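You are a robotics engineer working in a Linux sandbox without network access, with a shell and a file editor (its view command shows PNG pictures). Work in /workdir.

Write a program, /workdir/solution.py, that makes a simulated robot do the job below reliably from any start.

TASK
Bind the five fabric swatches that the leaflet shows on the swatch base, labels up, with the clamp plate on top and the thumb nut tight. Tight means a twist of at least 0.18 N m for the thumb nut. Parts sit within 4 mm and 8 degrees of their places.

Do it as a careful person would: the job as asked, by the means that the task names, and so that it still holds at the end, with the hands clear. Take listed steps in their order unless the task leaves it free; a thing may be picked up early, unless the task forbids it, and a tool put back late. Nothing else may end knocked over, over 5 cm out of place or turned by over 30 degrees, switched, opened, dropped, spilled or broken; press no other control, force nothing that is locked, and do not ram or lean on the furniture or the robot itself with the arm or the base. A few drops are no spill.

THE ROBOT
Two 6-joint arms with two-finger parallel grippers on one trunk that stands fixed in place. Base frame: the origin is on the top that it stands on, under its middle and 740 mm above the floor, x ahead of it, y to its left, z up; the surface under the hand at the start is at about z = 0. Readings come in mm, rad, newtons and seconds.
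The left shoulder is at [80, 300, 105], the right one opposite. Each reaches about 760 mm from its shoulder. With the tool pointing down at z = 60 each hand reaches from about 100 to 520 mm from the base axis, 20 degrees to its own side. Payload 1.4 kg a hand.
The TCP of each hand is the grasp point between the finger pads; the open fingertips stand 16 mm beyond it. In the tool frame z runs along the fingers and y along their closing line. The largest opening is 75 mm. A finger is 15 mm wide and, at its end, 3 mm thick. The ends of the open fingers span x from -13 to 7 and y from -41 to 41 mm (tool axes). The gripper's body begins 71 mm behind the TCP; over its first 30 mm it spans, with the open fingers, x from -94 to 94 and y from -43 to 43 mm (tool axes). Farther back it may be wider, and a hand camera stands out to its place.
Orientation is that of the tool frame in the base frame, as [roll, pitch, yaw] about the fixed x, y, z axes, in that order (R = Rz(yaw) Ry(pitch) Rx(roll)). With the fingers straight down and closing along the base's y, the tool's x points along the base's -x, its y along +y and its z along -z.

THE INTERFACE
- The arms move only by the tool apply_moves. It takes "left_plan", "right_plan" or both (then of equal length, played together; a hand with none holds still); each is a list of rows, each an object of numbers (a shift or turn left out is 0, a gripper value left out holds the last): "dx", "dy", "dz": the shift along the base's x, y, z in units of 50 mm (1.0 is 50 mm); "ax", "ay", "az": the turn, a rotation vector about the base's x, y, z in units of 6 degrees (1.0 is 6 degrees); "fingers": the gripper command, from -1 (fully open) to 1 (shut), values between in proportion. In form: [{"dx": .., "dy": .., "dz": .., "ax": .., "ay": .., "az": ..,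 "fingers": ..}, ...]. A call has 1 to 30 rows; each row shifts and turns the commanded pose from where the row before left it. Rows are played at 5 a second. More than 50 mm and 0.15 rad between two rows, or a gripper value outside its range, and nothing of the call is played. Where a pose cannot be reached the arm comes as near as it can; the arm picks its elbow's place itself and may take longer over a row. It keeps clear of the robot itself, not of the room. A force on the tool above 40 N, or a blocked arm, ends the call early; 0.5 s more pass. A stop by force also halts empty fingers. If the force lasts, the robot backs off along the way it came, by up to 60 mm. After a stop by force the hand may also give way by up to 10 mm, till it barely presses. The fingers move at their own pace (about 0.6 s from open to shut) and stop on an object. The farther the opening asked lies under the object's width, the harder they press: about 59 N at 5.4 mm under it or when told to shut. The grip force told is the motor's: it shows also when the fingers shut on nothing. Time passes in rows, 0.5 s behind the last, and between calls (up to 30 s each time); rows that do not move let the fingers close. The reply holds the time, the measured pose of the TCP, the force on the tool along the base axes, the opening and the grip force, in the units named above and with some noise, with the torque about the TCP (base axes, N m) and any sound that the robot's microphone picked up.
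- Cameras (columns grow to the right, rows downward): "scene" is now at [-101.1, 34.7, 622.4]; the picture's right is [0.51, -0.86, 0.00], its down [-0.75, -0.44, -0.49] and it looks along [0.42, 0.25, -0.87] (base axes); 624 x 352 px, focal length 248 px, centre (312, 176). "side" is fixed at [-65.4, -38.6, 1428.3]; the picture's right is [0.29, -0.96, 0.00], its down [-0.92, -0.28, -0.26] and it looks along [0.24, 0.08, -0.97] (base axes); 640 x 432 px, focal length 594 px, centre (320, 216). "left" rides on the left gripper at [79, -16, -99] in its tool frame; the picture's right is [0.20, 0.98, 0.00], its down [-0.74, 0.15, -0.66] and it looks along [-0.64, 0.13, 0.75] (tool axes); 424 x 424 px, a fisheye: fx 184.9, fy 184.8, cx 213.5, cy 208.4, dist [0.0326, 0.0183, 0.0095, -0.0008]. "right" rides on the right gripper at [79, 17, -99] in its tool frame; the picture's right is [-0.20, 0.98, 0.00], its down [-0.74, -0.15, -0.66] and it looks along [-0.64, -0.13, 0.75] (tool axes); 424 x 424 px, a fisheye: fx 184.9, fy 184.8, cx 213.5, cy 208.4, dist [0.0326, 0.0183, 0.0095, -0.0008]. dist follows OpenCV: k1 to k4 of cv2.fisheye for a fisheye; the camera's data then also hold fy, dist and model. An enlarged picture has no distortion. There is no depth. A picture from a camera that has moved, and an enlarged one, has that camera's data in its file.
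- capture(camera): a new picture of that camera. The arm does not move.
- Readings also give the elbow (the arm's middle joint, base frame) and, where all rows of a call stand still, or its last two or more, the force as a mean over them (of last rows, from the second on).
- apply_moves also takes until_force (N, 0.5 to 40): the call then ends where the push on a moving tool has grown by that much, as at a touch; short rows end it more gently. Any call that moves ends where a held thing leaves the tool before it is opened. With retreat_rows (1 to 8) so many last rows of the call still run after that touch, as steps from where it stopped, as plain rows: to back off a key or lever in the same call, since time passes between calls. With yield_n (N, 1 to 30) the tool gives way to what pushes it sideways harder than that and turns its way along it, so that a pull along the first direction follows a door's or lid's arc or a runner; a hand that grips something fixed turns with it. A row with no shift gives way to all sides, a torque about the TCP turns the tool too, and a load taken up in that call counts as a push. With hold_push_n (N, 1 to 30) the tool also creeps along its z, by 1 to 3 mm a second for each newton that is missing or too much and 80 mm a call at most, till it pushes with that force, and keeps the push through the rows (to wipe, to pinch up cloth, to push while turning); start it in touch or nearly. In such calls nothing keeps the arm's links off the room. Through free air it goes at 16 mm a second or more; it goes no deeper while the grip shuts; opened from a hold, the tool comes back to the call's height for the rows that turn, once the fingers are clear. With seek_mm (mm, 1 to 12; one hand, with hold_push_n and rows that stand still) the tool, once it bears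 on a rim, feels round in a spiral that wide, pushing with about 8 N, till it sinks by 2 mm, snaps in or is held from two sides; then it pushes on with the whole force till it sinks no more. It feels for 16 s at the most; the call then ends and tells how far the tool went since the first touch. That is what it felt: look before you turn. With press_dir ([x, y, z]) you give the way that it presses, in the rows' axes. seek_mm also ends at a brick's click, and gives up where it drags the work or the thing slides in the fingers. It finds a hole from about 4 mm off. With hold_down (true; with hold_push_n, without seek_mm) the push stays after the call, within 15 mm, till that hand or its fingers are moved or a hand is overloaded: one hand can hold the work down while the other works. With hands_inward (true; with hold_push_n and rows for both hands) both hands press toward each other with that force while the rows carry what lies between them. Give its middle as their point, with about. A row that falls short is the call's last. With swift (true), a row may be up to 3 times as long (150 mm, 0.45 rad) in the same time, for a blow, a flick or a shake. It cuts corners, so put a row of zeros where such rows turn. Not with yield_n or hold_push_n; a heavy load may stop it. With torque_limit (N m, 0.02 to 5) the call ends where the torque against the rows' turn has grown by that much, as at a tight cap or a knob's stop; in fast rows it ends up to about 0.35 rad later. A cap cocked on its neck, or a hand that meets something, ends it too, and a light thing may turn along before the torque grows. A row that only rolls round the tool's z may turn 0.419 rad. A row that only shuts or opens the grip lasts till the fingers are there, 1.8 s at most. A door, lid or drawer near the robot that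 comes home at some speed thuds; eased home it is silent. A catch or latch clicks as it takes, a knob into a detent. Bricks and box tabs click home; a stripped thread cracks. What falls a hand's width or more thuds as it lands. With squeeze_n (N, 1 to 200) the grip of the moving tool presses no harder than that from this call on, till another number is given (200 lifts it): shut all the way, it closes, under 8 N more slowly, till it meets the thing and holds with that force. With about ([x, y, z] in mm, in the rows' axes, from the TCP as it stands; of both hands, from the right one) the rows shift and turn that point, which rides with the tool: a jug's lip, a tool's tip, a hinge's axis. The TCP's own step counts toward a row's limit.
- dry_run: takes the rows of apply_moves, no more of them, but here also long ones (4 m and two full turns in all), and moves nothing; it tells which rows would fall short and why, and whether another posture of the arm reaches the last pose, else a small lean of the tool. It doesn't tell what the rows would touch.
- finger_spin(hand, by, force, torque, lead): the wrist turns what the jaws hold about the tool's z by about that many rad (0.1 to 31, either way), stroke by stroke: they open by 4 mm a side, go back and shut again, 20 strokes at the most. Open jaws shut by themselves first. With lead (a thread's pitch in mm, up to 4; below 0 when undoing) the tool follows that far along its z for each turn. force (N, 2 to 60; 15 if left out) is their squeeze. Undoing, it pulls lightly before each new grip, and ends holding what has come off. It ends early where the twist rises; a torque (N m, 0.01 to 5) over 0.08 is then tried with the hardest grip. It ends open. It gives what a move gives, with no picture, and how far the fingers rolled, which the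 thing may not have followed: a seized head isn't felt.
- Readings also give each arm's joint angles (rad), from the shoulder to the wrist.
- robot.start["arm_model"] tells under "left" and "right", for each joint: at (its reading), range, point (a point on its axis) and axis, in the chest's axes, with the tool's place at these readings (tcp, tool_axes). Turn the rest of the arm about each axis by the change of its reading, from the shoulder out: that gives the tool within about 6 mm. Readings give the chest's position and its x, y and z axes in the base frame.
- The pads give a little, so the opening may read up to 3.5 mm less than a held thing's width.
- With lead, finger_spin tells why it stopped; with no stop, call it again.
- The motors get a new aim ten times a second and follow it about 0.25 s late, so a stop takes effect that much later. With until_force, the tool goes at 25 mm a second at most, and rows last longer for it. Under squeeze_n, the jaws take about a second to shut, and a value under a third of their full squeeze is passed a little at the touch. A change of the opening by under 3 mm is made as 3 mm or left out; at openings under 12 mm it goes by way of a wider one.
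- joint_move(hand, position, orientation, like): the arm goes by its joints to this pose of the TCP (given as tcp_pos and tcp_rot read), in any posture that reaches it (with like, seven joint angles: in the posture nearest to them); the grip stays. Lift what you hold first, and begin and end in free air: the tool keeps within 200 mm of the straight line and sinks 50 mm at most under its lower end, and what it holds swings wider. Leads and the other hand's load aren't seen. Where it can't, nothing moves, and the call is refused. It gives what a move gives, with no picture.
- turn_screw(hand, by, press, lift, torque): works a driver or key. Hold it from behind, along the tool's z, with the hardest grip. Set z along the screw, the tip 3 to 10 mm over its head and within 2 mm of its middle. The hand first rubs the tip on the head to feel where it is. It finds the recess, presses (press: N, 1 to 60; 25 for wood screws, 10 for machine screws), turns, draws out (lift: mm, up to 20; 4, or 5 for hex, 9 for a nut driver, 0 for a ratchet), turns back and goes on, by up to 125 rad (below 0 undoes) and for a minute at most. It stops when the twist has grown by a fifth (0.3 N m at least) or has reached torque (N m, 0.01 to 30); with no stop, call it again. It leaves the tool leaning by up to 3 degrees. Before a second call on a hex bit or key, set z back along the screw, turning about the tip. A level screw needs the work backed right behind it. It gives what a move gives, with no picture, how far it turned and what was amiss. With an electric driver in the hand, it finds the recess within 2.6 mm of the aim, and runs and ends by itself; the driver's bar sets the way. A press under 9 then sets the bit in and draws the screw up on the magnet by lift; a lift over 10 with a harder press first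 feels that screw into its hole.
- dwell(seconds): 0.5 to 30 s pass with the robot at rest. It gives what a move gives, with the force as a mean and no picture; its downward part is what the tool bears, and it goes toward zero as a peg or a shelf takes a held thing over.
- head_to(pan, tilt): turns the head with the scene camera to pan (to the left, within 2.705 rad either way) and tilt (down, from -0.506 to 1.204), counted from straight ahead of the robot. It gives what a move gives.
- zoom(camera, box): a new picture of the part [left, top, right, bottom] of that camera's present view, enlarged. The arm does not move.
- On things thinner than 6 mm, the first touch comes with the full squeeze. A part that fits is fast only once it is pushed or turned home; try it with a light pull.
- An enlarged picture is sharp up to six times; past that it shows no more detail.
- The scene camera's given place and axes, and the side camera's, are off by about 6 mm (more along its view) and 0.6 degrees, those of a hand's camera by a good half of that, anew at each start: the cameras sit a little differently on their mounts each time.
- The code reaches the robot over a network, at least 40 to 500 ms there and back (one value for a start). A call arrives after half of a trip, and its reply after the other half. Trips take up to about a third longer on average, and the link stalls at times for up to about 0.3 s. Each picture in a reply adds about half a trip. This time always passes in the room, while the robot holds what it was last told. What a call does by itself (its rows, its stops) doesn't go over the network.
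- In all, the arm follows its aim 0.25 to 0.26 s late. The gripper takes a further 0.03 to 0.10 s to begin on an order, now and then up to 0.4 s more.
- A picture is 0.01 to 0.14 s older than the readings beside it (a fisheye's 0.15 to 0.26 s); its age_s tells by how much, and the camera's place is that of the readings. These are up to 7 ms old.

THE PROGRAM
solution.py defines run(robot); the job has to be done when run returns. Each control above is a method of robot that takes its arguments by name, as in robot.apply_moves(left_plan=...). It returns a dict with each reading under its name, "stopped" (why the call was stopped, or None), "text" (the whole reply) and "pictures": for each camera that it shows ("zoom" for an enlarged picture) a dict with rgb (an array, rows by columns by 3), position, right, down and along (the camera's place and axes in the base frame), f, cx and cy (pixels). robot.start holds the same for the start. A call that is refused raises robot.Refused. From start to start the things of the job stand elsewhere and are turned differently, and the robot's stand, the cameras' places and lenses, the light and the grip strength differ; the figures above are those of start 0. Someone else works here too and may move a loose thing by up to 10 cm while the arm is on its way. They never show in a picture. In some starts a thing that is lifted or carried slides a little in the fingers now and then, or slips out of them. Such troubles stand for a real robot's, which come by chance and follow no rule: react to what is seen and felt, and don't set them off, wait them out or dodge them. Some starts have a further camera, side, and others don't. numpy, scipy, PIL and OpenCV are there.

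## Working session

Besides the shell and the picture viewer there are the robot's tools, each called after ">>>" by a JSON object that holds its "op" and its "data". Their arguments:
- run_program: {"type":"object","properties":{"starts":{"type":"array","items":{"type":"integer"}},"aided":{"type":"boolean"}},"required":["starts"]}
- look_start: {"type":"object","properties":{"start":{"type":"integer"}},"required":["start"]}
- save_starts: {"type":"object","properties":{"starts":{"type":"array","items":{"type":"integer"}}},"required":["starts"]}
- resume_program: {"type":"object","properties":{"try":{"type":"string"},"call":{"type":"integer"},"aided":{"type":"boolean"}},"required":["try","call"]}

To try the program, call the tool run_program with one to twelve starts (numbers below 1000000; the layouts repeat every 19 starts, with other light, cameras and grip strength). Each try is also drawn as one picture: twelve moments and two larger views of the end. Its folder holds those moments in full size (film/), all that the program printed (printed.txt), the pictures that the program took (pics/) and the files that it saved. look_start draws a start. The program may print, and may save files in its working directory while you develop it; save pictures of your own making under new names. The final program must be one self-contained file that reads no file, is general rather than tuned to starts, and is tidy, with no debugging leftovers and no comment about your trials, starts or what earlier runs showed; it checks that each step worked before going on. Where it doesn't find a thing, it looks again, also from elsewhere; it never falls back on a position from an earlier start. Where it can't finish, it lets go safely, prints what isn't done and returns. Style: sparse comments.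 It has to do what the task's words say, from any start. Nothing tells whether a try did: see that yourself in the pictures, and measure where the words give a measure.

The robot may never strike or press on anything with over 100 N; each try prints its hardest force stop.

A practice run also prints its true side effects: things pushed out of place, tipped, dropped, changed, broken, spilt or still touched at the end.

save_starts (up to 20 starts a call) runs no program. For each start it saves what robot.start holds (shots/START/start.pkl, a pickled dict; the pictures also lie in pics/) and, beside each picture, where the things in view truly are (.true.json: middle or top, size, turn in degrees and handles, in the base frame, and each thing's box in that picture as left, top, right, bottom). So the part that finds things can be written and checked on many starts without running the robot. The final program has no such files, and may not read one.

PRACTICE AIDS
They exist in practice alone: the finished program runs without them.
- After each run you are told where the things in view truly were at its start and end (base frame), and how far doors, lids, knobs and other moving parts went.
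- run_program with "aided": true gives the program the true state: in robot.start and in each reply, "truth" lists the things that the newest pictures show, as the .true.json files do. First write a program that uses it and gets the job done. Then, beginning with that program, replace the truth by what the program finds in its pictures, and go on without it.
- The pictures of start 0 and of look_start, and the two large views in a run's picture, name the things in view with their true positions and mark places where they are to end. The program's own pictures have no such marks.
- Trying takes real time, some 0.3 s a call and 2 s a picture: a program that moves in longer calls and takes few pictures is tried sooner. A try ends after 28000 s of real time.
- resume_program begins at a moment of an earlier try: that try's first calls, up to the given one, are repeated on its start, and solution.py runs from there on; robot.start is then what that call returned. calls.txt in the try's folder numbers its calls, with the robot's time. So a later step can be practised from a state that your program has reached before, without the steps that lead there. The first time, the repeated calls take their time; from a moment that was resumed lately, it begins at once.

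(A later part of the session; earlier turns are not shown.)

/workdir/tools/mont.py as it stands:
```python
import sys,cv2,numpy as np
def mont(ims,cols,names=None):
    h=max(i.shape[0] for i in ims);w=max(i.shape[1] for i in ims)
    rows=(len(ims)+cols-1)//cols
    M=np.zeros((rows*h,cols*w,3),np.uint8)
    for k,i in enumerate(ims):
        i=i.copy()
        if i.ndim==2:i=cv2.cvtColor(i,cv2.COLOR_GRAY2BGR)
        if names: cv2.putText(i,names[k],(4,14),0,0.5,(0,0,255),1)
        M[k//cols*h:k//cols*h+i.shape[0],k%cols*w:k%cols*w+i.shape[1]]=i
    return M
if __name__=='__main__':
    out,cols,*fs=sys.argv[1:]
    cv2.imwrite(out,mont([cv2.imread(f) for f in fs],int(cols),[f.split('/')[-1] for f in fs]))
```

```bash
cd /workdir && cat src/f_plan.py exp/hook.py; cat exp/w2.py; cat tools/sub.py tools/ml.py
```

```text
# ---------------------------------------------------------------- planning

HOVER = 55.0
LEAST_SLACK = 0.05
NUT_OPENING = 46.0
PARK = np.array([-1.4, 0, 1.68, 1.46, 1.57, 0])
SPOTS = np.array([flat(*spot) for spot in np.random.default_rng(2).uniform((60, -390, -math.pi), (480, 390, math.pi), (7000, 3))])


def grip(x, yaw, tilt, floor):
    """The tool's pose in a thing's frame, with the pads about at x and the fingertips just over that height."""
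    T = hand_pose((0, 0, 0), yaw, tilt * DEG)
    lowest = apply(T, FINGERS[1][0].skin)[:, 2].min()
    pads = apply(T, (0, 0, 11.0))
    return shifted(T, (x - pads[0], -pads[1], floor - lowest))


def grips(name, floor):
    """All ways to hold a part, what each costs, and which of them can set it on the posts."""
    if name == "nut":
        ways = [(0, yaw, tilt) for yaw in np.arange(0, 360, 20) * DEG for tilt in (0, 18, -18, 33, -33)]
    else:
        end = THINGS[name].hi[0]
        places = [15] + ([-5, 35] if name == "plate" else [-5, *np.linspace(45, end - 20, int(end / 45))])
        ways = [(x, yaw, tilt) for x in places for yaw in (0, math.pi) for tilt in (0, 12, -12, 24, -24, 35, -35)]
    x, _, tilt = np.array(ways).T
    binding = tilt == 0 if name == "nut" else (x == 15) & (abs(tilt) < 30)
    return np.array([grip(*way, floor) for way in ways]), 0.004 * abs(tilt), binding


def handles(count):
    """Ways to hold the base with that many parts on it: by both posts, or by the parts."""
    if count < 2:
        return [grip(15, s * math.pi / 2, tilt, BASE_TOP + 16) for tilt in (0, 12, -12, 24, -24, 35, -35, 45) for s in (1, -1)]
    floor = BASE_TOP + max(2, THICK * (count - 2.5))
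    return [grip(15, yaw, tilt, floor) for tilt in (0, 12, -12, 24, -24, 35, -35, 45) for yaw in (0, math.pi)]


def aside(name, hand, G):
    """Where a part is held, in the base's frame, for the camera to see its holes and the posts together."""
    eye = (G @ LENS[hand])[:3, 3]
    if name == "nut":
        return (G[:3, :3] @ (0, 24 * SIDE[hand], 0)) * (1, 1, 0) + (0, 0, 97)
    return np.array([-10, -48 * np.sign(eye[1]), 97])


class Planner:
    """Finds grips, places and routes that the arms reach without touching anything else."""

    def __init__(self, world):
        self.world, self.random = world, np.random.default_rng(1)
        self.barred = []

    def obstacles(self, ignore=()):
        world = self.world
        solids = FOOT_PLATES + PEDESTALS + MAST + [hull(apply(world.leaflet, LEAFLET)) - (0, 0, 0, 12)]
        return solids + [solid for name in world.known() if name not in ignore and world.holder[name] not in SIDE
                         for solid in world.solids(name)]

    def clearance(self, hand, q, width, solids, load=None):
        """For each set of joint angles, how far the arm and its load stay from the solids, and how high over the table."""
        shapes = self.world.arm_shapes(hand, q, width)
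        if load is not None:
            shapes.append((THINGS[load[0]].shape, shapes[-1][1] @ load[1]))
        points = np.concatenate([apply(T, shape.skin) for shape, T in shapes[2:]], -2)
        gap = np.full(len(q), 50.0)
        for solid in solids:
            near = distance(solid, points[:, ::12]).min(-1) < 130
            if near.any():
                gap[near] = np.minimum(gap[near], distance(solid, points[near]).min(-1))
        outer = np.concatenate([apply(T, shape.skin) for shape, T in shapes[4:]], -2)
        for shape, T in shapes[:2]:
            local = apply(np.linalg.inv(T), outer)
            gap = np.minimum(gap, distance(shape.solid, local).min(-1) + 12)
        return gap, points[..., 2].min(-1)

    def quality(self, hand, poses):
        """How easily the arm takes all the poses along the first axis; below zero where it does not."""
        return np.minimum(slack(self.world.joints(hand, np.asarray(poses))).min(0), 0.3) - LEAST_SLACK

    def opening(self, hand, T, ignore):
        """The opening with which the hand can come down to T, or None."""
        if any(hand == other and norm(T[:3, 3] - B[:3, 3]) < 12 and norm(rotvec(T @ inv(B))) < 0.15 for other, B in self.barred):
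            return None
        q, solids = self.world.joints(hand, np.array([shifted(T, (0, 0, z)) for z in (0, 10, 25, HOVER)])), self.obstacles(ignore)
        if slack(q).min() > 0:
            for width, margin in ((OPEN, 4), (50 if "nut" in ignore or "base" in ignore and len(ignore) < 3 else 65, 2)):
                gap, height = self.clearance(hand, q, width, solids)
                if gap.min() > margin and height.min() > -1:
                    return width
        return None

    def route(self, hand, goal):
        """Joint angles to pass on the way to the goal."""
        world, start = self.world, self.world.q[hand]
        name, other = world.held(hand), next(h for h in SIDE if h != hand)
        load = (name, world.own(name)) if name else None
        solids = self.obstacles() + world.arm_solids(other, world.q[other], world.width[other])

        def room(q):
            gap, height = self.clearance(hand, q, world.width[hand], solids, load)
            return np.minimum(gap, height - 12)

        def length(a, b):
            return norm((a - b) * (330, 300, 250, 150, 150, 70))

        ends = room(np.array([start, goal]))

        def clear(a, b):
            q = np.linspace(a, b, int(length(a, b) / 16) + 2)
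            wanted = np.minimum(ends[0] - 3 + length(q, start) / 6, ends[1] - 3 + length(q, goal) / 6)
            return bool((room(q) >= np.minimum(wanted, 16)).all())

        if clear(start, goal):
            return [start, goal]
        vias = start + self.random.uniform(-0.15, 1.15, (1500, 1)) * (goal - start)
        vias += self.random.normal(size=vias.shape) * self.random.uniform(0, 0.7, (1500, 1)) * (0.7, 0.6, 0.5, 0, 0, 1.2)
        vias[:, 3] = np.mean([q[1:4].sum() for q in (start, goal)]) - vias[:, 1] - vias[:, 2]
        vias[:, 3] = np.minimum(vias[:, 3], Q_MAX[3] - 0.06)
        vias = vias[(slack(vias) > 0.04) & (world.tool(hand, vias)[:, 2, 3] > 55)]
        order = np.argsort(length(vias, start) + length(vias, goal))
        vias = vias[order[np.unique((np.linspace(0, 1, 220) ** 2 * (len(order) - 1)).astype(int))]]
        heads, tails = [], []
        for via in vias[room(vias) > 16]:
            ahead, behind = clear(start, via), clear(via, goal)
            if ahead and behind:
                return [start, via, goal]
            pairs = [(via, tail) for tail in tails] if ahead else [(head, via) for head in heads] if behind else []
            for a, b in sorted(pairs, key=lambda pair: length(*pair))[:2]:
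                if clear(a, b):
                    return [start, a, b, goal]
            heads += [via] * ahead
            tails += [via] * behind
        raise Failed("there is no free way for the arm")

    def binding_quality(self, name, hand, G):
        """How easily a part held by the grip G is set on the posts, and how it is best turned for that."""
        base, best = self.world.pose("base"), (-1, None)
        for seat in seats(name):
            stops = [aside(name, hand, seat @ G), (0, 0, 104), (0, 0, level(name))]
            poses = [base @ shifted(seat @ G, stop) for stop in stops]
            best = max(best, (self.quality(hand, poses), seat, poses), key=lambda entry: entry[0])
        if best[0] > 0:
            q, solids = self.world.joints(hand, np.array(best[2])), self.obstacles(["base"] + self.world.stack())
            if self.clearance(hand, q, OPEN, solids, (name, inv(G)))[0].min() < 3:
                return -1, None
        return best[:2]

    def loose(self):
        return [name for name in ORDER + ["nut"] if self.world.holder.get(name, "lost") is None]

    def spots(self, name, shunned):
        """Poses at which a part may be put down, what they cost, and for each other loose part whether it is in the way."""
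        thing, others = THINGS[name], [other for other in self.loose() if other != name]
        poses = SPOTS @ pose(-thing.middle * (1, 1, 0))
        points = apply(poses, thing.footprint)
        inside = (abs(points[..., 1]).max(-1) < 440) & (points[..., 0].min(-1) > 0)
        poses, points = poses[inside], points[inside]

        def gap(solids):
            return np.min([distance(solid, points).min(-1) for solid in solids], 0)

        room = gap(self.obstacles([name] + others) + (shunned or []))
        poses, points, room = poses[room > 10], points[room > 10], room[room > 10]
        blocked = {}
        for other in others:
            near = gap(self.world.solids(other))
            blocked[other] = near < 10
            room = np.where(near < 10, room, np.minimum(room, near))
        count = sum(blocked.values(), np.zeros(len(poses)))
        costs = 1.6 * count if shunned is None else np.where(count, np.inf, 0)
        return poses, costs + 0.02 * np.maximum(35 - room, 0), blocked

    def carry(self, name, shunned=None):
        """The next carry on a part's way to the posts: part, hand, grip, and the spot to put it (None for the posts).

        It may be a carry that gets another part out of the way. Given a list of shunned solids, the part is
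        only put down, clear of them.
        """
        world, now = self.world, self.world.pose(name)
        held, direct = world.holder[name], shunned is None
        G, tilts, binding = grips(name, 3.5 if world.propped(name) else 1.0 if name == "nut" else 0.0)
        if held:
            G, tilts, binding = np.vstack([G, [inv(world.own(name))]]), np.r_[tilts, 0], np.r_[binding, False]
        hands, ways = np.repeat(list(SIDE), len(G)), np.vstack([G, G])

        def price(quality):
            return np.where(quality > 0, (2.5 * (0.25 - quality).T + np.tile(tilts, 2)).T, np.inf)

        spots, extra, blocked = self.spots(name, shunned)
        T = np.vstack([spots, [now]]) @ G[:, None]
        costs = price(np.vstack([self.quality(hand, [T, shifted(T, (0, 0, HOVER))]) for hand in SIDE]))
        costs, first = costs[:, :-1], costs[:, -1]
        if held:
            first = np.where((hands == held) & (np.arange(len(ways)) % len(G) == len(G) - 1), 0, np.inf)
        else:
            for i in np.flatnonzero(first < np.inf):
                first[i] += {None: np.inf, OPEN: 0}.get(self.opening(hands[i], now @ ways[i], [name]), 0.3)
        final = price(np.array([self.binding_quality(name, hand, way)[0] if useful else -1
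                                for hand, way, useful in zip(hands, ways, np.tile(binding, 2))]))
        away = 0.0006 * norm(spots[:, :3, 3] - now[:3, 3]) + extra
        for _ in range(400):
            togo = final
            for _ in range(3):
                onward = np.minimum((1 + costs + togo[:, None]).min(0, initial=np.inf), np.inf if direct and not held else 9)
                togo = np.minimum(final, (costs + onward + extra).min(1, initial=np.inf))
            relays = first[:, None] + costs + away + onward
            i = (first + final).argmin()
            if direct and first[i] + final[i] < relays.min(initial=np.inf):
                return name, hands[i], ways[i], None
            if relays.min(initial=np.inf) == np.inf:
                break
            i, j = np.unravel_index(relays.argmin(), relays.shape)
            blockers = [other for other in blocked if blocked[other][j]]
            pair = [i] + [(costs[:, j] + togo).argmin()] * int(onward[j] < 9)
            bad = [k for k in pair if not self.opening(hands[k], spots[j] @ ways[k], [name] + blockers)]
            costs[bad, j] = np.inf
            if bad:
                extra[j] += 0.05
                away[j] += 0.05
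            elif not blockers:
                return name, hands[i], ways[i], spots[j]
            elif not held:
                return self.carry(blockers[0], [placed(THINGS[name].solids[0], spots[j]) - (0, 0, 0, 12)])
            else:
                costs[:, j] = np.inf
        raise Failed(f"no hand can take the {name} part or find room for it")

    def arc(self, hand, G):
        """The widest run of turns about the threaded post, clockwise and through zero, that a tool at G can make."""
        world, yaws = self.world, np.arange(240, -241, -4) * DEG
        q = world.joints(hand, np.array([world.pose("base") @ flat(0, 0, yaw) @ G for yaw in yaws]))
        free = slack(q) > 0.04
        if free.any():
            free[free] = self.clearance(hand, q[free], NUT_OPENING, self.obstacles(["base"] + world.stack()))[0] > 6
        runs = [yaws[list(run)] for ok, run in itertools.groupby(range(len(yaws)), free.__getitem__) if ok]
        return min(runs, key=lambda run: abs(run).min(), default=yaws[:0])

    def turner(self):
        """The hand that can turn the nut farthest in a stroke, its grip in the base's frame, and its arc."""
        base, options = self.world.pose("base"), []
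        for hand in SIDE:
            x, y, _ = base[:3, 3] - shoulder(hand)
            G = grip(0, math.atan2(y, x) - heading(base), 0, self.world.own("nut")[2, 3] + 3.5)
            yaws = self.arc(hand, G)
            there = norm((self.world.tool(hand) - base @ G)[:3, 3]) < 40
            options.append((len(yaws) * (1 + 0.3 * there), hand, G, yaws))
        merit, *best = max(options, key=lambda option: option[0])
        if merit < 12:
            raise Failed("no hand has room to turn the nut")
        return best

    def workable(self, T, reach):
        """Whether a hand has room to turn the nut with the base at T."""
        post = apply(T, (0, 0, 100))
        near = any(230 < norm((post - shoulder(hand))[:2]) < reach for hand in SIDE)
        return near and distance(hull(apply(self.world.leaflet, LEAFLET)), post) > 100

    def shift(self):
        """The least shift of the base that makes it workable: hand, grip, goal, the parts in the way, the swept solid."""
        world, thing = self.world, THINGS["base"]
        now, stack = world.pose("base"), world.stack()
        loose = self.loose()
        steps = itertools.product(np.arange(-240, 241, 12), np.arange(-240, 241, 12), np.arange(-36, 37, 9) * DEG)
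        goals = [(math.hypot(x, y) + 130 * abs(turn), flat(now[0, 3] + x, now[1, 3] + y, heading(now) + turn)) for x, y, turn in steps]
        goals = sorted((goal for goal in goals if any(
            240 < norm(goal[1][:2, 3] - shoulder(hand)[:2]) < 376 for hand in SIDE)), key=lambda goal: goal[0])[:2500]
        options = []
        fixed = self.obstacles(["base"] + stack + loose)
        for cost, goal in goals:
            if options and cost > min(option[0] for option in options) + 40:
                break
            path = apply(np.array([between(now, goal, t) for t in np.linspace(0, 1, 9)]), thing.footprint)

            def gaps(solids):
                return np.min([distance(solid, path).min(-1) for solid in solids], 0)

            gap = gaps(fixed)
            if gap.min() < min(14, gap[0] - 1) or gap[-1] < 14 or abs(path[..., 1]).max() > max(450, abs(path[0, :, 1]).max()):
                continue
            blockers = []
            for name in loose:
                gap = gaps(world.solids(name))
                if gap.min() < min(8, gap[0] - 1) or gap[-1] < min(24, gap[0] - 2):
                    blockers.append(name)
            if self.workable(goal, 380):
                options.append((cost + 90 * len(blockers), goal, blockers, path))
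        for _, goal, blockers, path in sorted(options, key=lambda option: option[0]):
            for G, hand in itertools.product(handles(len(stack)), SIDE):
                ends = [T @ G for T in (now, goal)]
                if self.quality(hand, ends + [shifted(T, (0, 0, 62)) for T in ends]) > 0 and all(
                        self.opening(hand, T, ["base"] + stack) for T in ends):
                    swept = path.reshape(-1, 3)
                    return hand, G, goal, blockers, hull(np.vstack([swept - (0, 0, 10), swept + (0, 0, 20)])) - (0, 0, 0, 14)
        raise Failed("the base cannot be brought within reach")


# ==== dev hooks
import pickle,time,os,base64,zlib,traceback
np.set_printoptions(precision=2,suppress=True,linewidth=190)
LOG=[];EV=[];ST={'calls':0,'depth':0,'job':None}
def draw(W,view,names):
    im=view.rgb[:,:,::-1].copy();os_=W.outlines(view,[n for n in names if n in W.known() or n in SIDE],W.x)
    for o,(px,n) in zip(os_,W.traces(os_,W.x)):
        e=view.edge_offsets(px,n,o.signs,2.5)
        for p,ee in zip(px,e): cv2.circle(im,tuple(p.round().astype(int)),1,(0,255,0) if abs(ee)<1.6 else (0,0,255),-1)
    return im
def say(*a):
    j=ST['job'];EV.append('%4d %6.1f %s%s'%(ST['calls'],j.body.reply['time_s'] if j else 0,' '*ST['depth'],' '.join(str(x) for x in a)))
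def P3(T): return '(%.1f,%.1f,%.1f|%.1f)'%(*T[:3,3],heading(T)/DEG)
def fmt(a): return P3(a) if isinstance(a,np.ndarray) and a.shape==(4,4) else '..' if isinstance(a,np.ndarray) and a.size>6 or isinstance(a,list) and a and not isinstance(a[0],(str,int,float)) else '%.2f'%a if isinstance(a,float) else str(a)
def trace(cls,name,after=None,before=True):
    f=getattr(cls,name)
    def g(self,*a,**k):
        if before: say(name,*map(fmt,a))
        ST['depth']+=1
        try: r=f(self,*a,**k)
        except Failed as e:
            if not getattr(e,'said',0): say('FAIL',e);e.said=1
            raise
        finally: ST['depth']-=1
        if after: after(self,r,*a,**k)
        return r
    setattr(cls,name,g)
for n in 'search take put_down shift_base sight lower recover start_nut lose'.split():
    if hasattr(Job,n): trace(Job,n)
def rel(W,n):
    T=inv(W.pose('base'))@W.pose(n);return '%s %s'%(T[:3,3],rotvec(T)/DEG)
trace(Job,'peck',lambda s,r,n,h,*a:say('peck',a[0][:2],'at',r[0][:2],'sunk %.1f'%r[1],'now',s.offset(n),'Fz',s.body.reply[h+'_contact_force'][2]),False)
trace(Job,'lower',lambda s,r,n,h:say('down',rel(s.world,n),'F',s.body.reply[h+'_contact_force']),False)
trace(Job,'turn',lambda s,r,h,G,a,b,*x,**k:say('turn %.0f %.0f'%(a/DEG,r/DEG),'Tz',s.body.reply[h+'_torque'][2],'w',s.world.width[h],'z %.1f'%s.offset('nut')[2]) if b<a else None,False)
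_note=Body.note
def note(s,r):
    _note(s,r)
    for l in r.get('text','').split('\n'):
        if any(w in l for w in('sound','heard','thud','crack','click')) and ST['job']: say('SOUND',l[:120])
Body.note=note
trace(Job,'approach',lambda s,r,n,h,G,*a:say('round',(inv(s.world.pose(n)@G)@s.world.tool(h))[:3,3],'F',s.body.reply[h+'_contact_force'],'trim',s.body.trim),False)
trace(Body,'fingers',lambda s,r,h,w,**k:say('fingers',w,'->',r,s.reply[h+'_finger_force']) if w<1 else None,False)
trace(Planner,'route',lambda s,r,h,g:say('route',h,len(r),s.world.tool(h,np.array(r))[:,:3,3].round().tolist()) if len(r)>2 else None,False)
trace(Body,'play',lambda s,r,*a,**k:say('STOP',r) if r else None,False)
def keep(W,views,names,tag):
    for v in views: LOG.append(('%d %s'%(ST['calls'],tag),v.camera,None,cv2.imencode('.jpg',draw(W,v,names),[1,88])[1]))
def _study(s,r,views): say('study',views[0].camera,' '.join(n[:3] if ' ' not in n else n[0]+'B' for n in r),'| lost',*[n for n in THINGS if n not in s.world.holder],*['propped %s %s slope %.0f'%(n,P3(s.world.pose(n)),slope(s.world.pose(n))/DEG) for n in s.world.known() if s.world.propped(n)]);keep(s.world,views,THINGS,'study')
trace(Job,'study',_study,False)
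_fit=World.fit
def fit(self,views,names,needed=()):
    if views[0].camera in SIDE and RAW and (needed or RAW>1): RAWS.append((ST['calls'],{k:v for k,v in views[0].__dict__.items() if k not in('smooth','tensor')},list(names),list(needed),zlib.compress(pickle.dumps(self.__dict__))))
    ST['fit']=(views,names);r=_fit(self,views,names,needed);ST['verdict']=r
    if len(names)>8 and any(not r[n] and self.holder.get(n)!='base' for n in r): say('doubt',[n for n in r if not r[n]])
    return r
World.fit=fit;RAW=1;RAWS=[]
def _inspect(s,r,h,names,pts):
    W=s.world;say('inspect',names,r if r else ST['verdict'],*([rel(W,names[1])] if len(names)>1 else []));keep(W,*ST['fit'],'insp '+names[-1]+('' if r else ' BAD'))
trace(Job,'inspect',_inspect,False)
class Counting:
    def __init__(s,r): s.r=r;s.start=r.start;s.Refused=r.Refused
    def __getattr__(s,n):
        f=getattr(s.r,n)
        def g(**k): ST['calls']+=1;return f(**k)
        return g
def snapshot(j): return pickle.dumps(({k:v for k,v in j.world.__dict__.items()},j.body.aim,{c:{k:(v if k!='rgb' else np.zeros(v.shape,np.uint8)) for k,v in p.items()} for c,p in j.body.whole.items()},{k:v for k,v in j.__dict__.items() if k not in('world','body','planner')},ST['calls']))
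SNAP={}
_step=Job.step
def step(self): SNAP[ST['calls']]=zlib.compress(snapshot(self));say('== step');return _step(self)
Job.step=step
RESUME=None
def run(robot):
    t0=time.time();j=Job(Counting(robot));ST['job']=j
    if RESUME:
        w,j.body.aim,j.body.whole,d,ST['calls']=pickle.loads(zlib.decompress(base64.b64decode(RESUME)));j.world.__dict__.update(w);j.__dict__.update(d);Job.prepare=lambda s:None
    try: (EXPERIMENT(j) if 'EXPERIMENT' in globals() else j.work())
    except SystemExit: pass
    except Exception: say(traceback.format_exc());print(traceback.format_exc()[-700:])
    finally:
        open('events.txt','w').write('\n'.join(EV)+'\n');pickle.dump(LOG,open('log.pkl','wb'));pickle.dump(SNAP,open('snap.pkl','wb'))
        if RAWS: pickle.dump(RAWS,open('raw.pkl','wb'))
        print('END',len(j.world.stack()),'calls',ST['calls'],'pecks',sum(' peck ' in e for e in EV),'real %.0f'%(time.time()-t0))

def lower(j,name,hand):
    b=j.body;top=76;W=j.world;o=j.offset(name)*(1,1,0);hole=W.own(name)[:3,3]
    SNAP[ST['calls']]=zlib.compress(snapshot(j));say('== snap')
    def centre(o,z,amp):
        o=o.copy();out=''
        for ax in (0,1):
            e=[]
            for s in (1,-1):
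                b.line(hand,j.over(name,o+s*amp*np.eye(3)[ax]+(0,0,z)),2,1);e.append(j.offset(name)[ax]);out+=' %.1f(%.0f,%.0f)'%(e[-1],*b.reply[hand+'_contact_force'][:2])
            o[ax]=np.mean(e)
        say('centre z',z,'amp',amp,out,'->',o);return o
    for rep,amp in enumerate((4,5,5,6,4,5)):
        o=centre(o+np.r_[np.random.uniform(-1,1,2),0],80,amp)
        for yaw in np.array([0,2,-2,4,-4])*DEG:
            goal=j.over(name,o+(0,0,top),yaw)
            for a in range(3):
                e=b.steer(hand,goal,(7,5.5,4,2.5),hole)
                if norm(e[:2])<.4: break
                b.trim+=.7*e*(1,1,0)
            if rep<2 and yaw==0: keep(W,[b.close_up(hand,apply(W.pose(name),corners((-10,-10,10),(40,10,10))),50)],[name],'tip')
            s=j.press(name,hand,o+(0,0,top),yaw);say('  yaw %.0f'%(yaw/DEG),'e',e[:2],'sunk %.1f'%s,rel(W,name))
            if s>4: break
        if s>4 and rep<3:
            b.line(hand,j.over(name,o+(0,0,60)),3,1);centre(o,60,amp)
        b.line(hand,j.over(name,o+(0,0,80)),3,1)
    raise SystemExit
Job.lower=lower
def sub(f,a,b):
    f=f if '/' in f else [g for g in __import__('glob').glob('/workdir/src/%s_*.py'%f)][0]
    s=open(f).read(); assert s.count(a)==1,(f,s.count(a),a); open(f,'w').write(s.replace(a,b))
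def between(f,a,b,new):
    f=[g for g in __import__('glob').glob('/workdir/src/%s_*.py'%f)][0]
    s=open(f).read(); assert s.count(a)==1,(f,s.count(a),a); i=s.index(a); j=s.index(b,i+1) if b else len(s); open(f,'w').write(s[:i]+new+s[j:])
import sys,pickle,cv2,glob
sys.path.insert(0,'/workdir/tools')
from mont import mont
d=sorted(glob.glob('/workdir/runs/*'+sys.argv[1]+'*'))[-1];L=pickle.load(open(d+'/log.pkl','rb'))
idx=list(range(len(L)))
if len(sys.argv)>2: idx=eval(sys.argv[2],{'I':idx,'T':lambda *t:[i for i in idx if any(x in L[i][0] for x in t)],'C':lambda a,b:[i for i in idx if a<=int(L[i][0].split()[0])<=b]})
print(d,len(L),len(idx));idx=idx[:16]
cv2.imwrite('/workdir/tmp/a.png',mont([cv2.imdecode(L[i][3],1) for i in idx],min(4,len(idx)),[L[i][0] for i in idx]))
```

```bash
cd /workdir && sed -n 150,177p src/b_things.py; sed -n 1,85p src/c_world.py; ls runs | tail -30; ls exp
```

```text
        return out + ([ring(0, NUT_HEIGHT, 3.25, step)] if pixel < 0.9 else [])


def jaw_edges():
    """The outline of the open fingertips as the hand's own camera sees it."""
    inner = [(4, 0.66, 17.3), (-6.3, 0.66, 17.2), (-15.6, 0.62, 6.8)]
    outer = [(5.1, 3.6, 15), (5.1, 7.55, -7)]
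    return [line(np.multiply(a, (1, s, 1)) + (0, s * OPEN / 2, 0), np.multiply(b, (1, s, 1)) + (0, s * OPEN / 2, 0), 0.8)
            for s in (1, -1) for a, b in (inner[:2], inner[1:], outer)]


# Colours are relative to the table's: brightness, red over green and blue over green, as logarithms.
THINGS = {
    "pink book": Block(-105, 105, 74, 18, (-0.32, 0.36, 0.02)),
    "brown book": Block(-105, 105, 74, 18, (-0.98, 0.26, -0.19)),
    "base": Base((-0.18, 0.08, -0.19)),
    "blue": Swatch(210, (-0.86, -0.14, 0.29)),
    "green": Swatch(185, (-0.73, -0.14, -0.42)),
    "orange": Swatch(160, (-0.71, 0.53, -0.43)),
    "purple": Swatch(160, (-0.74, 0.37, 0.33)),
    "brown": Swatch(135, (-0.65, 0.17, -0.14)),
    "cream": Swatch(110, (-0.07, 0.04, -0.11)),
    "grey": Swatch(110, (-0.47, -0.01, 0.05)),
    "plate": Plate((-0.96, 0.32, -0.22)),
    "nut": Nut((-0.45, 0.2, -0.48)),
}
LEAFLET_FACE = np.array([(0, -210, 0), (0, 210, 0), (148, 210, 265), (148, -210, 265)], float)
LEAFLET = np.vstack([LEAFLET_FACE, [(195, -210, 0), (195, 210, 0)]])


# ---------------------------------------------------------------- pictures

class View:
    """A picture with its lens, the camera's pose as read, and the arms' state at the time."""

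    def __init__(self, camera, picture, q, width):
        self.camera, self.q, self.width = camera, dict(q), dict(width)
        axes = np.column_stack([picture["right"], picture["down"], picture["along"]])
        self.read = pose(picture["position"], Rotation.from_matrix(axes).as_matrix())
        if camera in SIDE:
            exact = inverse(camera, self.read @ inv(LENS[camera]))
            if np.isfinite(exact).all():
                self.q[camera] = exact
        self.focal = np.array([picture["f"], picture.get("fy", picture["f"])])
        self.centre = np.array([picture["cx"], picture["cy"]]) - 0.5
        self.fisheye = picture.get("dist") if picture.get("model") == "fisheye" else None
        self.rgb = np.asarray(picture["rgb"])
        self.size = np.array(self.rgb.shape[1::-1])
        self.smooth = cv2.GaussianBlur(self.rgb.astype(np.float32), (0, 0), 0.7)
        self.tensor = None

    def project(self, points):
        """Pixels of points given in the camera's frame."""
        if self.fisheye is None:
            return points[..., :2] / np.maximum(points[..., 2:], 1e-3) * self.focal + self.centre
        r = norm(points[..., :2]) + 1e-9
        t = np.arctan2(r, points[..., 2])
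        bent = t * np.polyval([*self.fisheye[::-1], 1], t * t)
        return points[..., :2] * (bent / r)[..., None] * self.focal + self.centre

    def shows(self, pixels, border=4):
        inside = ((pixels > border) & (pixels < self.size - 1 - border)).all(-1)
        if self.fisheye is not None:
            inside &= norm((pixels - self.centre) / self.focal) < 1.17
        return inside

    def sample(self, pixels, image=None):
        pixels = np.asarray(pixels, np.float32)
        grid = pixels.reshape(len(pixels), -1, 2)
        found = cv2.remap(self.smooth if image is None else image, grid, None, cv2.INTER_LINEAR,
                          borderMode=cv2.BORDER_REPLICATE)
        return found.reshape(pixels.shape[:-1] + (-1,))

    def edge_offsets(self, pixels, normals, signs, reach):
        """How far along its normal the best edge lies from each pixel; nan where there is none."""
        s = np.arange(-reach - 1.5, reach + 1.51, 0.5)
        across = pixels[:, None] + s[:, None] * normals[:, None]
        tangents = normals[:, None, ::-1] * (1, -1)
        profile = sum(self.sample(across + k * tangents) for k in (-1.5, -0.5, 0.5, 1.5)) / 4
        change = profile[:, 2:] - profile[:, :-2]
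        slopes = cv2.GaussianBlur(norm(change) * (change.sum(-1) * signs[:, None] >= 0), (5, 1), 1)
        a, b, c, s = slopes[:, :-2], slopes[:, 1:-1], slopes[:, 2:], s[2:-2]
        merit = np.where((b > a) & (b >= c) & (b > 2.5), b * np.exp(-0.7 * (s / reach) ** 2), 0)
        rows, best = np.arange(len(pixels)), merit.argmax(1)
        a, b, c = a[rows, best], b[rows, best], c[rows, best]
        return np.where(merit[rows, best] > 0, s[best] + 0.25 * (a - c) / np.minimum(a - 2 * b + c, -1e-6), np.nan)

    def edge_strength(self, pixels, normals):
        """From 0 to 1, how well an edge with that normal is borne out near each pixel."""
        if self.tensor is None:
            gx, gy = (cv2.Sobel(self.smooth, cv2.CV_32F, *d, scale=1 / 8) for d in ((1, 0), (0, 1)))
            tensor = np.dstack([(gx * gx).sum(2), (gx * gy).sum(2), (gy * gy).sum(2)])
            self.tensor = cv2.GaussianBlur(tensor / (tensor[..., :1] + tensor[..., 2:] + 60), (0, 0), 2)
        nx, ny = normals[..., 0], normals[..., 1]
        weights = np.stack([1.5 * nx * nx - 0.5 * ny * ny, 4 * nx * ny, 1.5 * ny * ny - 0.5 * nx * nx], -1)
        return (self.sample(pixels, self.tensor) * weights).sum(-1) / 1.5


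class Outline:
    """The points of one thing that lie on edges in one view."""

    def __init__(self, view, name, edges):
        self.view, self.name = view, name
        self.points, self.ways, self.signs = (np.concatenate(part) for part in zip(*edges))
        self.groups = np.repeat(np.arange(len(edges)), [len(edge[0]) for edge in edges])

    def keep(self, chosen):
        self.points, self.ways, self.signs, self.groups = (
            part[chosen] for part in (self.points, self.ways, self.signs, self.groups))

    def project(self, eye, T):
        relative = inv(eye) @ T
        pixels = self.view.project(apply(relative, self.points))
007_start28
008_start29
008_start30
008_start31
008_start32
008_start33
008_start34
008_start35
008_start36
008_start37
009_start1
010_start20
011_start23
012_start23
013_start23
014_start23
015_start23
016_start22
016_start23
017_start22
018_start22
019_start22
020_start38
020_start39
020_start40
020_start41
020_start42
020_start43
021_start38
022_start38
O1.txt
P1.txt
cal1.py
cal2.py
cal3.py
cal4.py
cal5.py
dev.py
e1.py
e2.py
e2b.py
e3.py
hook.py
lib0.py
n1.py
n2.py
off.py
p1.py
p2.py
t1.py
t10.py
t11.py
t12.py
t13.py
t14.py
t15.py
t2.py
t3.py
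t4.py
t5.py
t6.py
t7.py
t8.py
t9.py
w1.py
w2.py
x0.py
x1.py
x2.py
x3.py
x4.py
x5.py
x6.py
```

```bash
cd /workdir && cat runs/022_start38/events.txt | cut -c1-200 | tail -50; echo; grep -n -E "peck|lower|down|FAIL|inspect \['base'" runs/020_start38/events.txt | cut -c1-170 | head -90
```

```text
 154  231.9 == step
 154  231.9 take orange left (17.3,-0.0,17.8|-0.0)
 155  233.6   route left 3 [[426.0, 198.0, 118.0], [430.0, 273.0, 129.0], [404.0, 511.0, 73.0]]
 157  237.8   study left ora cre gre | lost brown book
 159  240.1   inspect ['orange'] True
 164  245.1  round [-0.97 -0.04 -0.31] F [0.8, -0.4, 2.4] trim [ 1.11  4.81 -2.81]
 165  246.9  fingers 0 -> 55.1 59.3
 166  249.1 sight orange left
 168  252.2  study left ora pur bro cre | lost brown book
 170  254.1  inspect ['base', 'orange'] True [-11.03 -42.42  99.16] [ 0.22 -0.03 -0.81]
 182  267.2 peck [ 0.25 -0.25] at [ 0.78 -0.08] sunk 6.4 now [ 0.6  -0.15 80.63] Fz 2.4
 182  267.2 == snap
 186  273.6 centre z 80 amp 4  1.5(8,-2) -0.5(-8,2) 2.9(6,-1) -1.5(7,-4) -> [0.51 0.71 0.  ]
 196  282.3   yaw 0 e [0.03 0.09] sunk 0.4 [-0.54  0.68 75.55] [-0.13  0.18 -0.51]
 202  288.9   yaw 2 e [0.17 0.25] sunk 6.6 [ 0.9   0.79 69.39] [-0.02 -0.3   0.95]
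 207  296.7 centre z 60 amp 4  1.2(7,-3) -0.6(-10,2) 2.5(4,0) -1.3(6,-2) -> [0.32 0.64 0.  ]
 212  305.9 centre z 80 amp 5  1.5(8,-1) -0.6(-9,3) 3.4(8,-1) -1.6(7,-3) -> [0.46 0.93 0.  ]
 227  319.3   yaw 0 e [ 0.39 -0.24] sunk 6.6 [ 0.81  0.69 69.39] [-0.1  -0.33 -0.41]
 232  327.6 centre z 60 amp 5  1.2(8,-2) -0.5(-9,3) 2.9(7,-0) -1.2(1,-2) -> [0.36 0.86 0.  ]
 237  336.8 centre z 80 amp 5  1.4(8,-1) -0.9(-9,2) 3.1(7,-1) -1.4(4,-1) -> [0.29 0.83 0.  ]
 251  349.9   yaw 0 e [0.51 0.21] sunk 6.2 [-0.46  0.99 69.82] [-0.04 -0.22 -0.48]
 256  358.3 centre z 60 amp 5  1.2(9,-2) -0.4(-9,3) 2.8(8,-1) -1.5(0,-2) -> [0.38 0.68 0.  ]
 261  368.1 centre z 80 amp 6  1.4(8,-1) -1.0(-10,2) 2.7(7,-0) -1.9(8,-3) -> [0.19 0.39 0.  ]
 274  380.0   yaw 0 e [-0.49  0.22] sunk 0.4 [ 0.53  0.02 75.58] [-0.03 -0.06 -0.53]
 279  385.4   yaw 2 e [ 0.31 -0.05] sunk 0.8 [ 0.22 -0.48 75.22] [-0.11  0.11  1.26]
 288  394.1   yaw -2 e [-0.21 -0.02] sunk 0.2 [ 0.79  0.45 75.78] [-0.14  0.25 -2.23]
 294  400.8   yaw 4 e [0.2  0.21] sunk 6.0 [-0.4  -0.29 69.99] [-0.49 -0.    2.95]
 299  408.8 centre z 80 amp 4  1.4(8,-2) -0.8(-9,2) 2.8(6,-1) -1.5(5,-3) -> [0.28 0.64 0.  ]
 312  420.4   yaw 0 e [0.1  0.45] sunk 5.1 [ 0.54  0.3  70.9 ] [-0.27 -0.32 -0.37]
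 317  429.0 centre z 80 amp 5  1.3(8,-1) -1.1(-9,2) 2.5(8,-1) -1.9(8,-5) -> [0.06 0.33 0.  ]
 326  437.6   yaw 0 e [ 0.01 -0.05] sunk 0.7 [ 0.95  0.5  75.29] [-0.25 -0.04 -0.49]
 339  449.7   yaw 2 e [-0.3  -0.03] sunk 0.5 [-0.59  0.46 75.52] [-0.17  0.11  1.1 ]
 352  462.0   yaw -2 e [-0.13  0.48] sunk 0.2 [-0.1  -0.55 75.78] [-0.28 -0.08 -2.09]
 366  475.4   yaw 4 e [ 0.02 -0.26] sunk 6.5 [ 0.   -0.13 69.48] [-0.33 -0.35  3.02]

7:  18   28.2   inspect ['base'] True
17:  45   70.8 put_down blue right (199.1,-31.3,0.0|-148.9)
30:  71  115.5  inspect ['base', 'blue'] True [ -7.85 -46.92  97.35] [-0.3  -0.35  0.04]
31:  87  132.0 peck [0. 0.] at [0.52 0.01] sunk 6.5 now [ 0.23  0.15 80.48] Fz 1.5
32:  87  132.0  lower blue left
33:  92  141.0 down [-0.56 -0.4  16.7 ] [-0.02 -0.06 -0.18] F [0.1, 0.1, 5.3]
34:  95  145.1 inspect ['base', 'blue'] True [-0.34 -0.3  17.91] [ 0.01 -0.   -0.23]
42: 107  160.8 put_down green left (188.4,-37.8,0.0|-148.9)
54: 132  204.8  inspect ['base', 'green'] True [ -9.19 -46.37  97.7 ] [-0.   -0.07 -0.18]
55: 147  220.3 peck [0. 0.] at [ 0.19 -0.53] sunk 5.2 now [ 0.24 -0.74 81.81] Fz 1.4
56: 147  220.3  lower green left
57: 151  227.7 down [ 0.63 -0.73 27.49] [-0.12 -0.09 -0.11] F [4.9, -2.1, 9.0]
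58: 154  231.7 inspect ['base', 'green'] True [-0.34  0.03 28.  ] [ 0.    0.   -0.35]
68: 170  254.1  inspect ['base', 'orange'] True [-11.42 -42.56  99.4 ] [-0.04  0.09 -1.18]
69: 178  263.9 peck [ 0.25 -0.25] at [0.41 0.09] sunk 7.4 now [ 0.55  0.26 79.64] Fz 2.1
70: 178  263.9  lower orange left
71: 194  292.1   FAIL the orange part does not go onto the second post
74: 196  294.9 put_down orange left (397.8,322.3,0.0|164.8)
85: 221  325.8  inspect ['base', 'orange'] True [-10.37 -48.55  93.24] [0.64 0.12 0.17]
86: 241  346.1 peck [0.25 0.  ] at [0.42 0.24] sunk 6.4 now [ 0.41  0.23 80.59] Fz 1.8
87: 241  346.1  lower orange left
88: 245  352.9 down [ 0.53 -0.06 38.18] [ 0.35  0.16 -0.34] F [-1.0, -0.6, 2.3]
89: 248  356.5 inspect ['base', 'orange'] True [ 0.29 -0.3  37.91] [ 0.01  0.01 -0.6 ]
97: 260  372.2 put_down brown left (248.9,101.5,0.0|-132.3)
108: 285  411.1  inspect ['base', 'brown'] True [-12.33 -49.21  95.15] [0.08 0.33 0.17]
109: 293  420.8 peck [0.5 0. ] at [ 1.   -0.67] sunk 7.7 now [ 1.14 -1.03 79.3 ] Fz 1.1
110: 293  420.8  lower brown left
111: 309  449.0   FAIL the brown part does not go onto the second post
114: 311  451.9 put_down brown left (448.3,315.1,0.0|162.8)
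125: 337  483.9  inspect ['base', 'brown'] True [ -6.81 -44.93 100.76] [ 0.63 -0.13 -0.35]
126: 348  495.8 peck [ 0.75 -0.5 ] at [ 1.48 -0.55] sunk 0.6 now [ 1.53 -0.25 86.38] Fz 12.0
127: 354  502.6 peck [ 0.  -0.5] at [-0.17 -0.39] sunk 0.6 now [-0.02 -0.56 86.35] Fz 13.5
128: 360  509.3 peck [1. 1.] at [1.56 0.62] sunk 0.6 now [ 2.07  0.48 86.44] Fz 12.6
129: 366  515.9 peck [ 0.75 -2.  ] at [ 1.34 -2.19] sunk 0.6 now [ 1.98 -1.98 86.41] Fz 11.5
130: 372  522.5 peck [-0.25  1.25] at [0.01 1.1 ] sunk 0.9 now [ 0.44  1.   86.1 ] Fz 14.1
131: 386  536.3 peck [-0.5  -1.75] at [-0.61 -1.75] sunk 0.6 now [-0.5  -2.24 86.41] Fz 11.5
132: 392  542.9 peck [ 3.   -0.75] at [ 2.79 -0.85] sunk 0.3 now [ 3.07 -0.8  86.69] Fz 10.5
135: 397  548.0  inspect ['base', 'brown'] True [ -6.77 -48.82 103.11] [0.08 0.12 0.18]
136: 413  565.1 peck [ 0.75 -0.5 ] at [ 0.94 -0.85] sunk 5.6 now [ 0.22 -0.83 81.44] Fz 2.1
137: 413  565.1  lower brown left
138: 418  572.6 down [ 0.1  -1.17 47.74] [ 0.46 -0.03 -0.02] F [3.0, -0.9, 10.0]
139: 421  577.1 inspect ['base', 'brown'] True [-0.34 -0.47 48.03] [ 0.01 -0.01 -0.21]
147: 433  594.7 put_down cream left (344.3,408.5,0.0|-70.2)
157: 458  634.6  inspect ['base', 'cream'] True [ -7.94 -49.39 100.75] [ 0.09 -0.1   0.58]
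158: 466  644.4 peck [ 0.5  -0.75] at [ 0.41 -0.57] sunk 6.2 now [ 0.44 -0.27 80.75] Fz 1.0
159: 466  644.4  lower cream left
160: 472  652.6 down [ 0.77  0.55 58.04] [ 0.48 -0.02 -0.19] F [2.7, -0.7, 7.2]
161: 475  656.7 inspect ['base', 'cream'] True [-0.27 -0.17 58.06] [ 0.    0.01 -0.3 ]
172: 491  683.0  inspect ['base', 'plate'] True [ -9.   -47.78  95.82] [ 0.7  -0.47 -0.81]
173: 499  692.9 peck [ 0.5 -0.5] at [-0.3  -0.24] sunk 6.7 now [-0.66 -0.19 80.31] Fz 2.5
174: 499  692.9  lower plate left
175: 515  721.1   FAIL the plate part does not go onto the second post
178: 517  723.9 put_down plate left (470.8,315.0,0.0|147.2)
190: 543  757.4  inspect ['base', 'plate'] True [ -7.36 -48.27  93.99] [ 0.06 -1.11 -0.39]
191: 551  767.0 peck [ 0.   -0.25] at [ 0.21 -0.12] sunk 2.3 now [ 0.75 -0.18 84.71] Fz 14.8
192: 558  774.9 peck [-1.   -0.75] at [-0.94 -0.98] sunk 2.0 now [-0.97 -0.7  84.99] Fz 13.7
193: 565  782.8 peck [-0.75  1.  ] at [-0.27  1.44] sunk 6.3 now [-0.09  1.77 80.71] Fz 2.9
194: 565  782.8  lower plate left
195: 569  788.1 down [-0.08  2.11 67.25] [ 0.3  -0.76  0.07] F [-0.6, 1.1, 3.2]
196: 572  791.2 inspect ['base', 'plate'] True [-0.23  0.67 67.92] [ 0.01  0.   -0.2 ]
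205: 588  815.1  inspect ['base', 'nut'] True [27.42  1.85 99.34] [ 0.74 -0.17  0.27]
206: 595  823.1 peck [0. 4.] at [-0.37  3.93] sunk 0.6 now [-0.23  3.93 86.41] Fz 13.1
207: 601  829.7 peck [0. 0.] at [0.62 0.19] sunk 0.5 now [ 0.91  0.79 86.45] Fz 12.3
208: 607  836.5 peck [-0.75 -0.25] at [-0.58  0.09] sunk 0.7 now [-0.26  0.02 86.34] Fz 11.7
209: 614  844.3 peck [ 0.  -1.5] at [ 0.2  -1.58] sunk 3.7 now [ 0.61 -1.47 83.26] Fz 9.1
213: 621  864.4 inspect ['base', 'nut'] True [ 0.17  0.07 84.52] [-0.02  0.01 -0.  ]
217: 631  893.0 inspect ['base', 'nut'] True [ 0.1   0.06 84.17] [-0.03  0.   -0.  ]
221: 641  921.9 inspect ['base', 'nut'] True [ 0.11  0.12 83.59] [-0.03 -0.   -0.  ]
225: 651  949.6 inspect ['base', 'nut'] True [ 0.1   0.15 82.73] [-0.02  0.   -0.  ]
229: 661  977.6 inspect ['base', 'nut'] True [ 0.08  0.09 82.13] [-0.02 -0.01 -0.  ]
233: 671 1006.0 inspect ['base', 'nut'] True [ 0.13  0.11 81.42] [-0.    0.02 -0.  ]
237: 681 1035.7 inspect ['base', 'nut'] True [ 0.16  0.09 80.83] [-0.01  0.    0.  ]
243: 693 1064.2   inspect ['base'] True
248: 710 1088.7 inspect ['base', 'nut'] True [ 0.2   0.09 78.82] [-0.03  0.01 -0.  ]
252: 723 1120.3 inspect ['base', 'nut'] True [-0.05 -0.02 78.45] [-0.   -0.01 -0.  ]
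260: 735 1138.8 inspect ['base', 'nut'] True [ 0.01 -0.09 78.76] [-0.01  0.02 -0.  ]
```

```bash
cd /workdir && cat exp/w1.py; cat runs/021_start38/events.txt | cut -c1-220 | tail -60
```

```text
def lower(j,name,hand):
    b=j.body;top=76;o0=j.offset(name)*(1,1,0)
    for d in [(0,0,0),(2,0,0),(-2,0,0),(0,2,0),(0,-2,0),(0,0,3),(0,0,-3),(0,2,-3.8),(0,-2,3.8),(2.5,0,4),(-2.5,1,-4),(1,0,0),(-1,0,0)]:
        spot=o0+(d[0],d[1],top);yaw=d[2]*DEG
        b.line(hand,j.over(name,o0+(0,0,top+5)),3,1)
        b.line(hand,j.over(name,spot+(0,0,4),yaw),3,1)
        s=j.press(name,hand,spot,yaw);out='%s sunk %.1f %s F %s'%(d,s,rel(j.world,name),b.reply[hand+'_contact_force'])
        for size in (2,3,4):
            if s>4: break
            path=[j.over(name,spot+(size*math.sin(k*math.pi/3.5)*math.cos(.37*k),size*math.sin(k*math.pi/3.5)*math.sin(.37*k),-5),yaw+1.2*size*DEG*math.sin(k*math.pi/14)) for k in range(1,29)]
            b.move({hand:[shifted(b.as_read(hand,T),b.trim) for T in path]})
            s=j.press(name,hand,spot,yaw);out+=' | rub %d: %.1f'%(size,s)
        say(out)
    raise SystemExit
Job.lower=lower
 154  231.9 == step
 154  231.9 take orange left (17.3,-0.0,17.8|-0.0)
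 155  233.7   route left 3 [[426.0, 198.0, 118.0], [430.0, 273.0, 129.0], [404.0, 511.0, 73.0]]
 157  237.7   study left ora cre gre | lost brown book
 159  239.9   inspect ['orange'] True
 164  244.9  round [ 0.23 -0.41 -0.43] F [0.6, -1.8, 2.1] trim [ 1.38  4.31 -2.1 ]
 165  246.7  fingers 0 -> 55.1 59.3
 166  248.9 sight orange left
 168  251.9  study left ora pur bro cre | lost brown book
 170  253.8  inspect ['base', 'orange'] True [-10.77 -41.92 100.03] [ 0.15  0.1  -1.22]
 185  269.5 peck [ 0.25 -0.25] at [ 0.92 -0.07] sunk 1.0 now [ 0.94  0.17 85.97] Fz 10.3
 199  283.2 peck [-0.5 -0.5] at [ 0.23 -0.77] sunk 1.3 now [ 0.76 -0.69 85.75] Fz 12.5
 205  289.8 peck [-1.    0.25] at [-1.    0.37] sunk 1.4 now [-1.22  0.35 85.6 ] Fz 11.9
 215  300.2 peck [-0.75 -1.75] at [-0.76 -1.62] sunk 0.8 now [-0.36 -1.97 86.21] Fz 10.8
 222  308.1 peck [0.5 1.5] at [-0.01  1.68] sunk 6.5 now [-0.1   2.14 80.47] Fz 2.2
 231  335.1 (0, 0, 0) sunk 0.4 [ 0.23  2.28 75.61] [-0.2   0.02 -0.86] F [2.6, 0.3, 11.9] | rub 2: 0.6 | rub 3: 0.6 | rub 4: 0.5
 237  348.5 (2, 0, 0) sunk 0.5 [ 1.48  0.99 75.52] [-0.26  0.02 -0.91] F [3.3, -0.2, 11.2] | rub 2: 6.4
 246  376.2 (-2, 0, 0) sunk 0.5 [-0.17  1.5  75.5 ] [-0.28 -0.33 -0.91] F [1.3, -1.1, 13.0] | rub 2: 0.4 | rub 3: 0.6 | rub 4: 0.7
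 255  403.8 (0, 2, 0) sunk 0.5 [-0.38  2.5  75.5 ] [-0.09  0.01 -1.06] F [3.4, -0.5, 11.6] | rub 2: 0.8 | rub 3: 0.6 | rub 4: 0.6
 264  431.4 (0, -2, 0) sunk 0.7 [-0.62 -0.28 75.26] [ 0.17 -0.41 -0.83] F [2.5, -2.4, 14.0] | rub 2: 0.8 | rub 3: 0.5 | rub 4: 0.6
 273  459.1 (0, 0, 3) sunk 0.7 [-0.56  0.7  75.29] [ 0.22 -0.27  2.09] F [2.5, -1.1, 12.7] | rub 2: 0.8 | rub 3: 0.8 | rub 4: 0.9
 282  486.9 (0, 0, -3) sunk 0.4 [-0.68 -0.18 75.59] [ 0.19 -0.37 -3.13] F [3.4, -1.8, 13.1] | rub 2: 0.5 | rub 3: 0.5 | rub 4: 0.6
 291  514.6 (0, 2, -3.8) sunk 0.5 [-1.    0.26 75.5 ] [-0.04 -0.36 -3.66] F [2.1, -1.1, 12.7] | rub 2: 0.3 | rub 3: 0.7 | rub 4: 0.8
 300  542.5 (0, -2, 3.8) sunk 0.8 [-1.03 -0.18 75.22] [ 0.57 -0.43  2.88] F [2.8, -0.5, 11.8] | rub 2: 0.7 | rub 3: 0.8 | rub 4: 0.8
 309  570.4 (2.5, 0, 4) sunk 0.8 [-1.25 -0.51 75.17] [ 0.35 -0.31  3.04] F [-2.8, 0.5, 9.4] | rub 2: 0.9 | rub 3: 0.8 | rub 4: 0.8
 318  598.1 (-2.5, 1, -4) sunk 0.7 [-1.32 -0.31 75.35] [-0.03 -0.85 -4.41] F [3.6, -1.7, 12.2] | rub 2: 1.0 | rub 3: 0.9 | rub 4: 0.8
 327  625.6 (1, 0, 0) sunk 0.6 [-1.67 -0.84 75.41] [ 0.44 -0.56 -1.17] F [3.1, -2.9, 11.1] | rub 2: 0.6 | rub 3: 0.9 | rub 4: 1.0
 336  653.1 (-1, 0, 0) sunk 0.8 [-1.6  -0.65 75.19] [ 0.25 -0.94 -0.96] F [2.7, -1.5, 12.4] | rub 2: 0.9 | rub 3: 0.8 | rub 4: 1.0
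```

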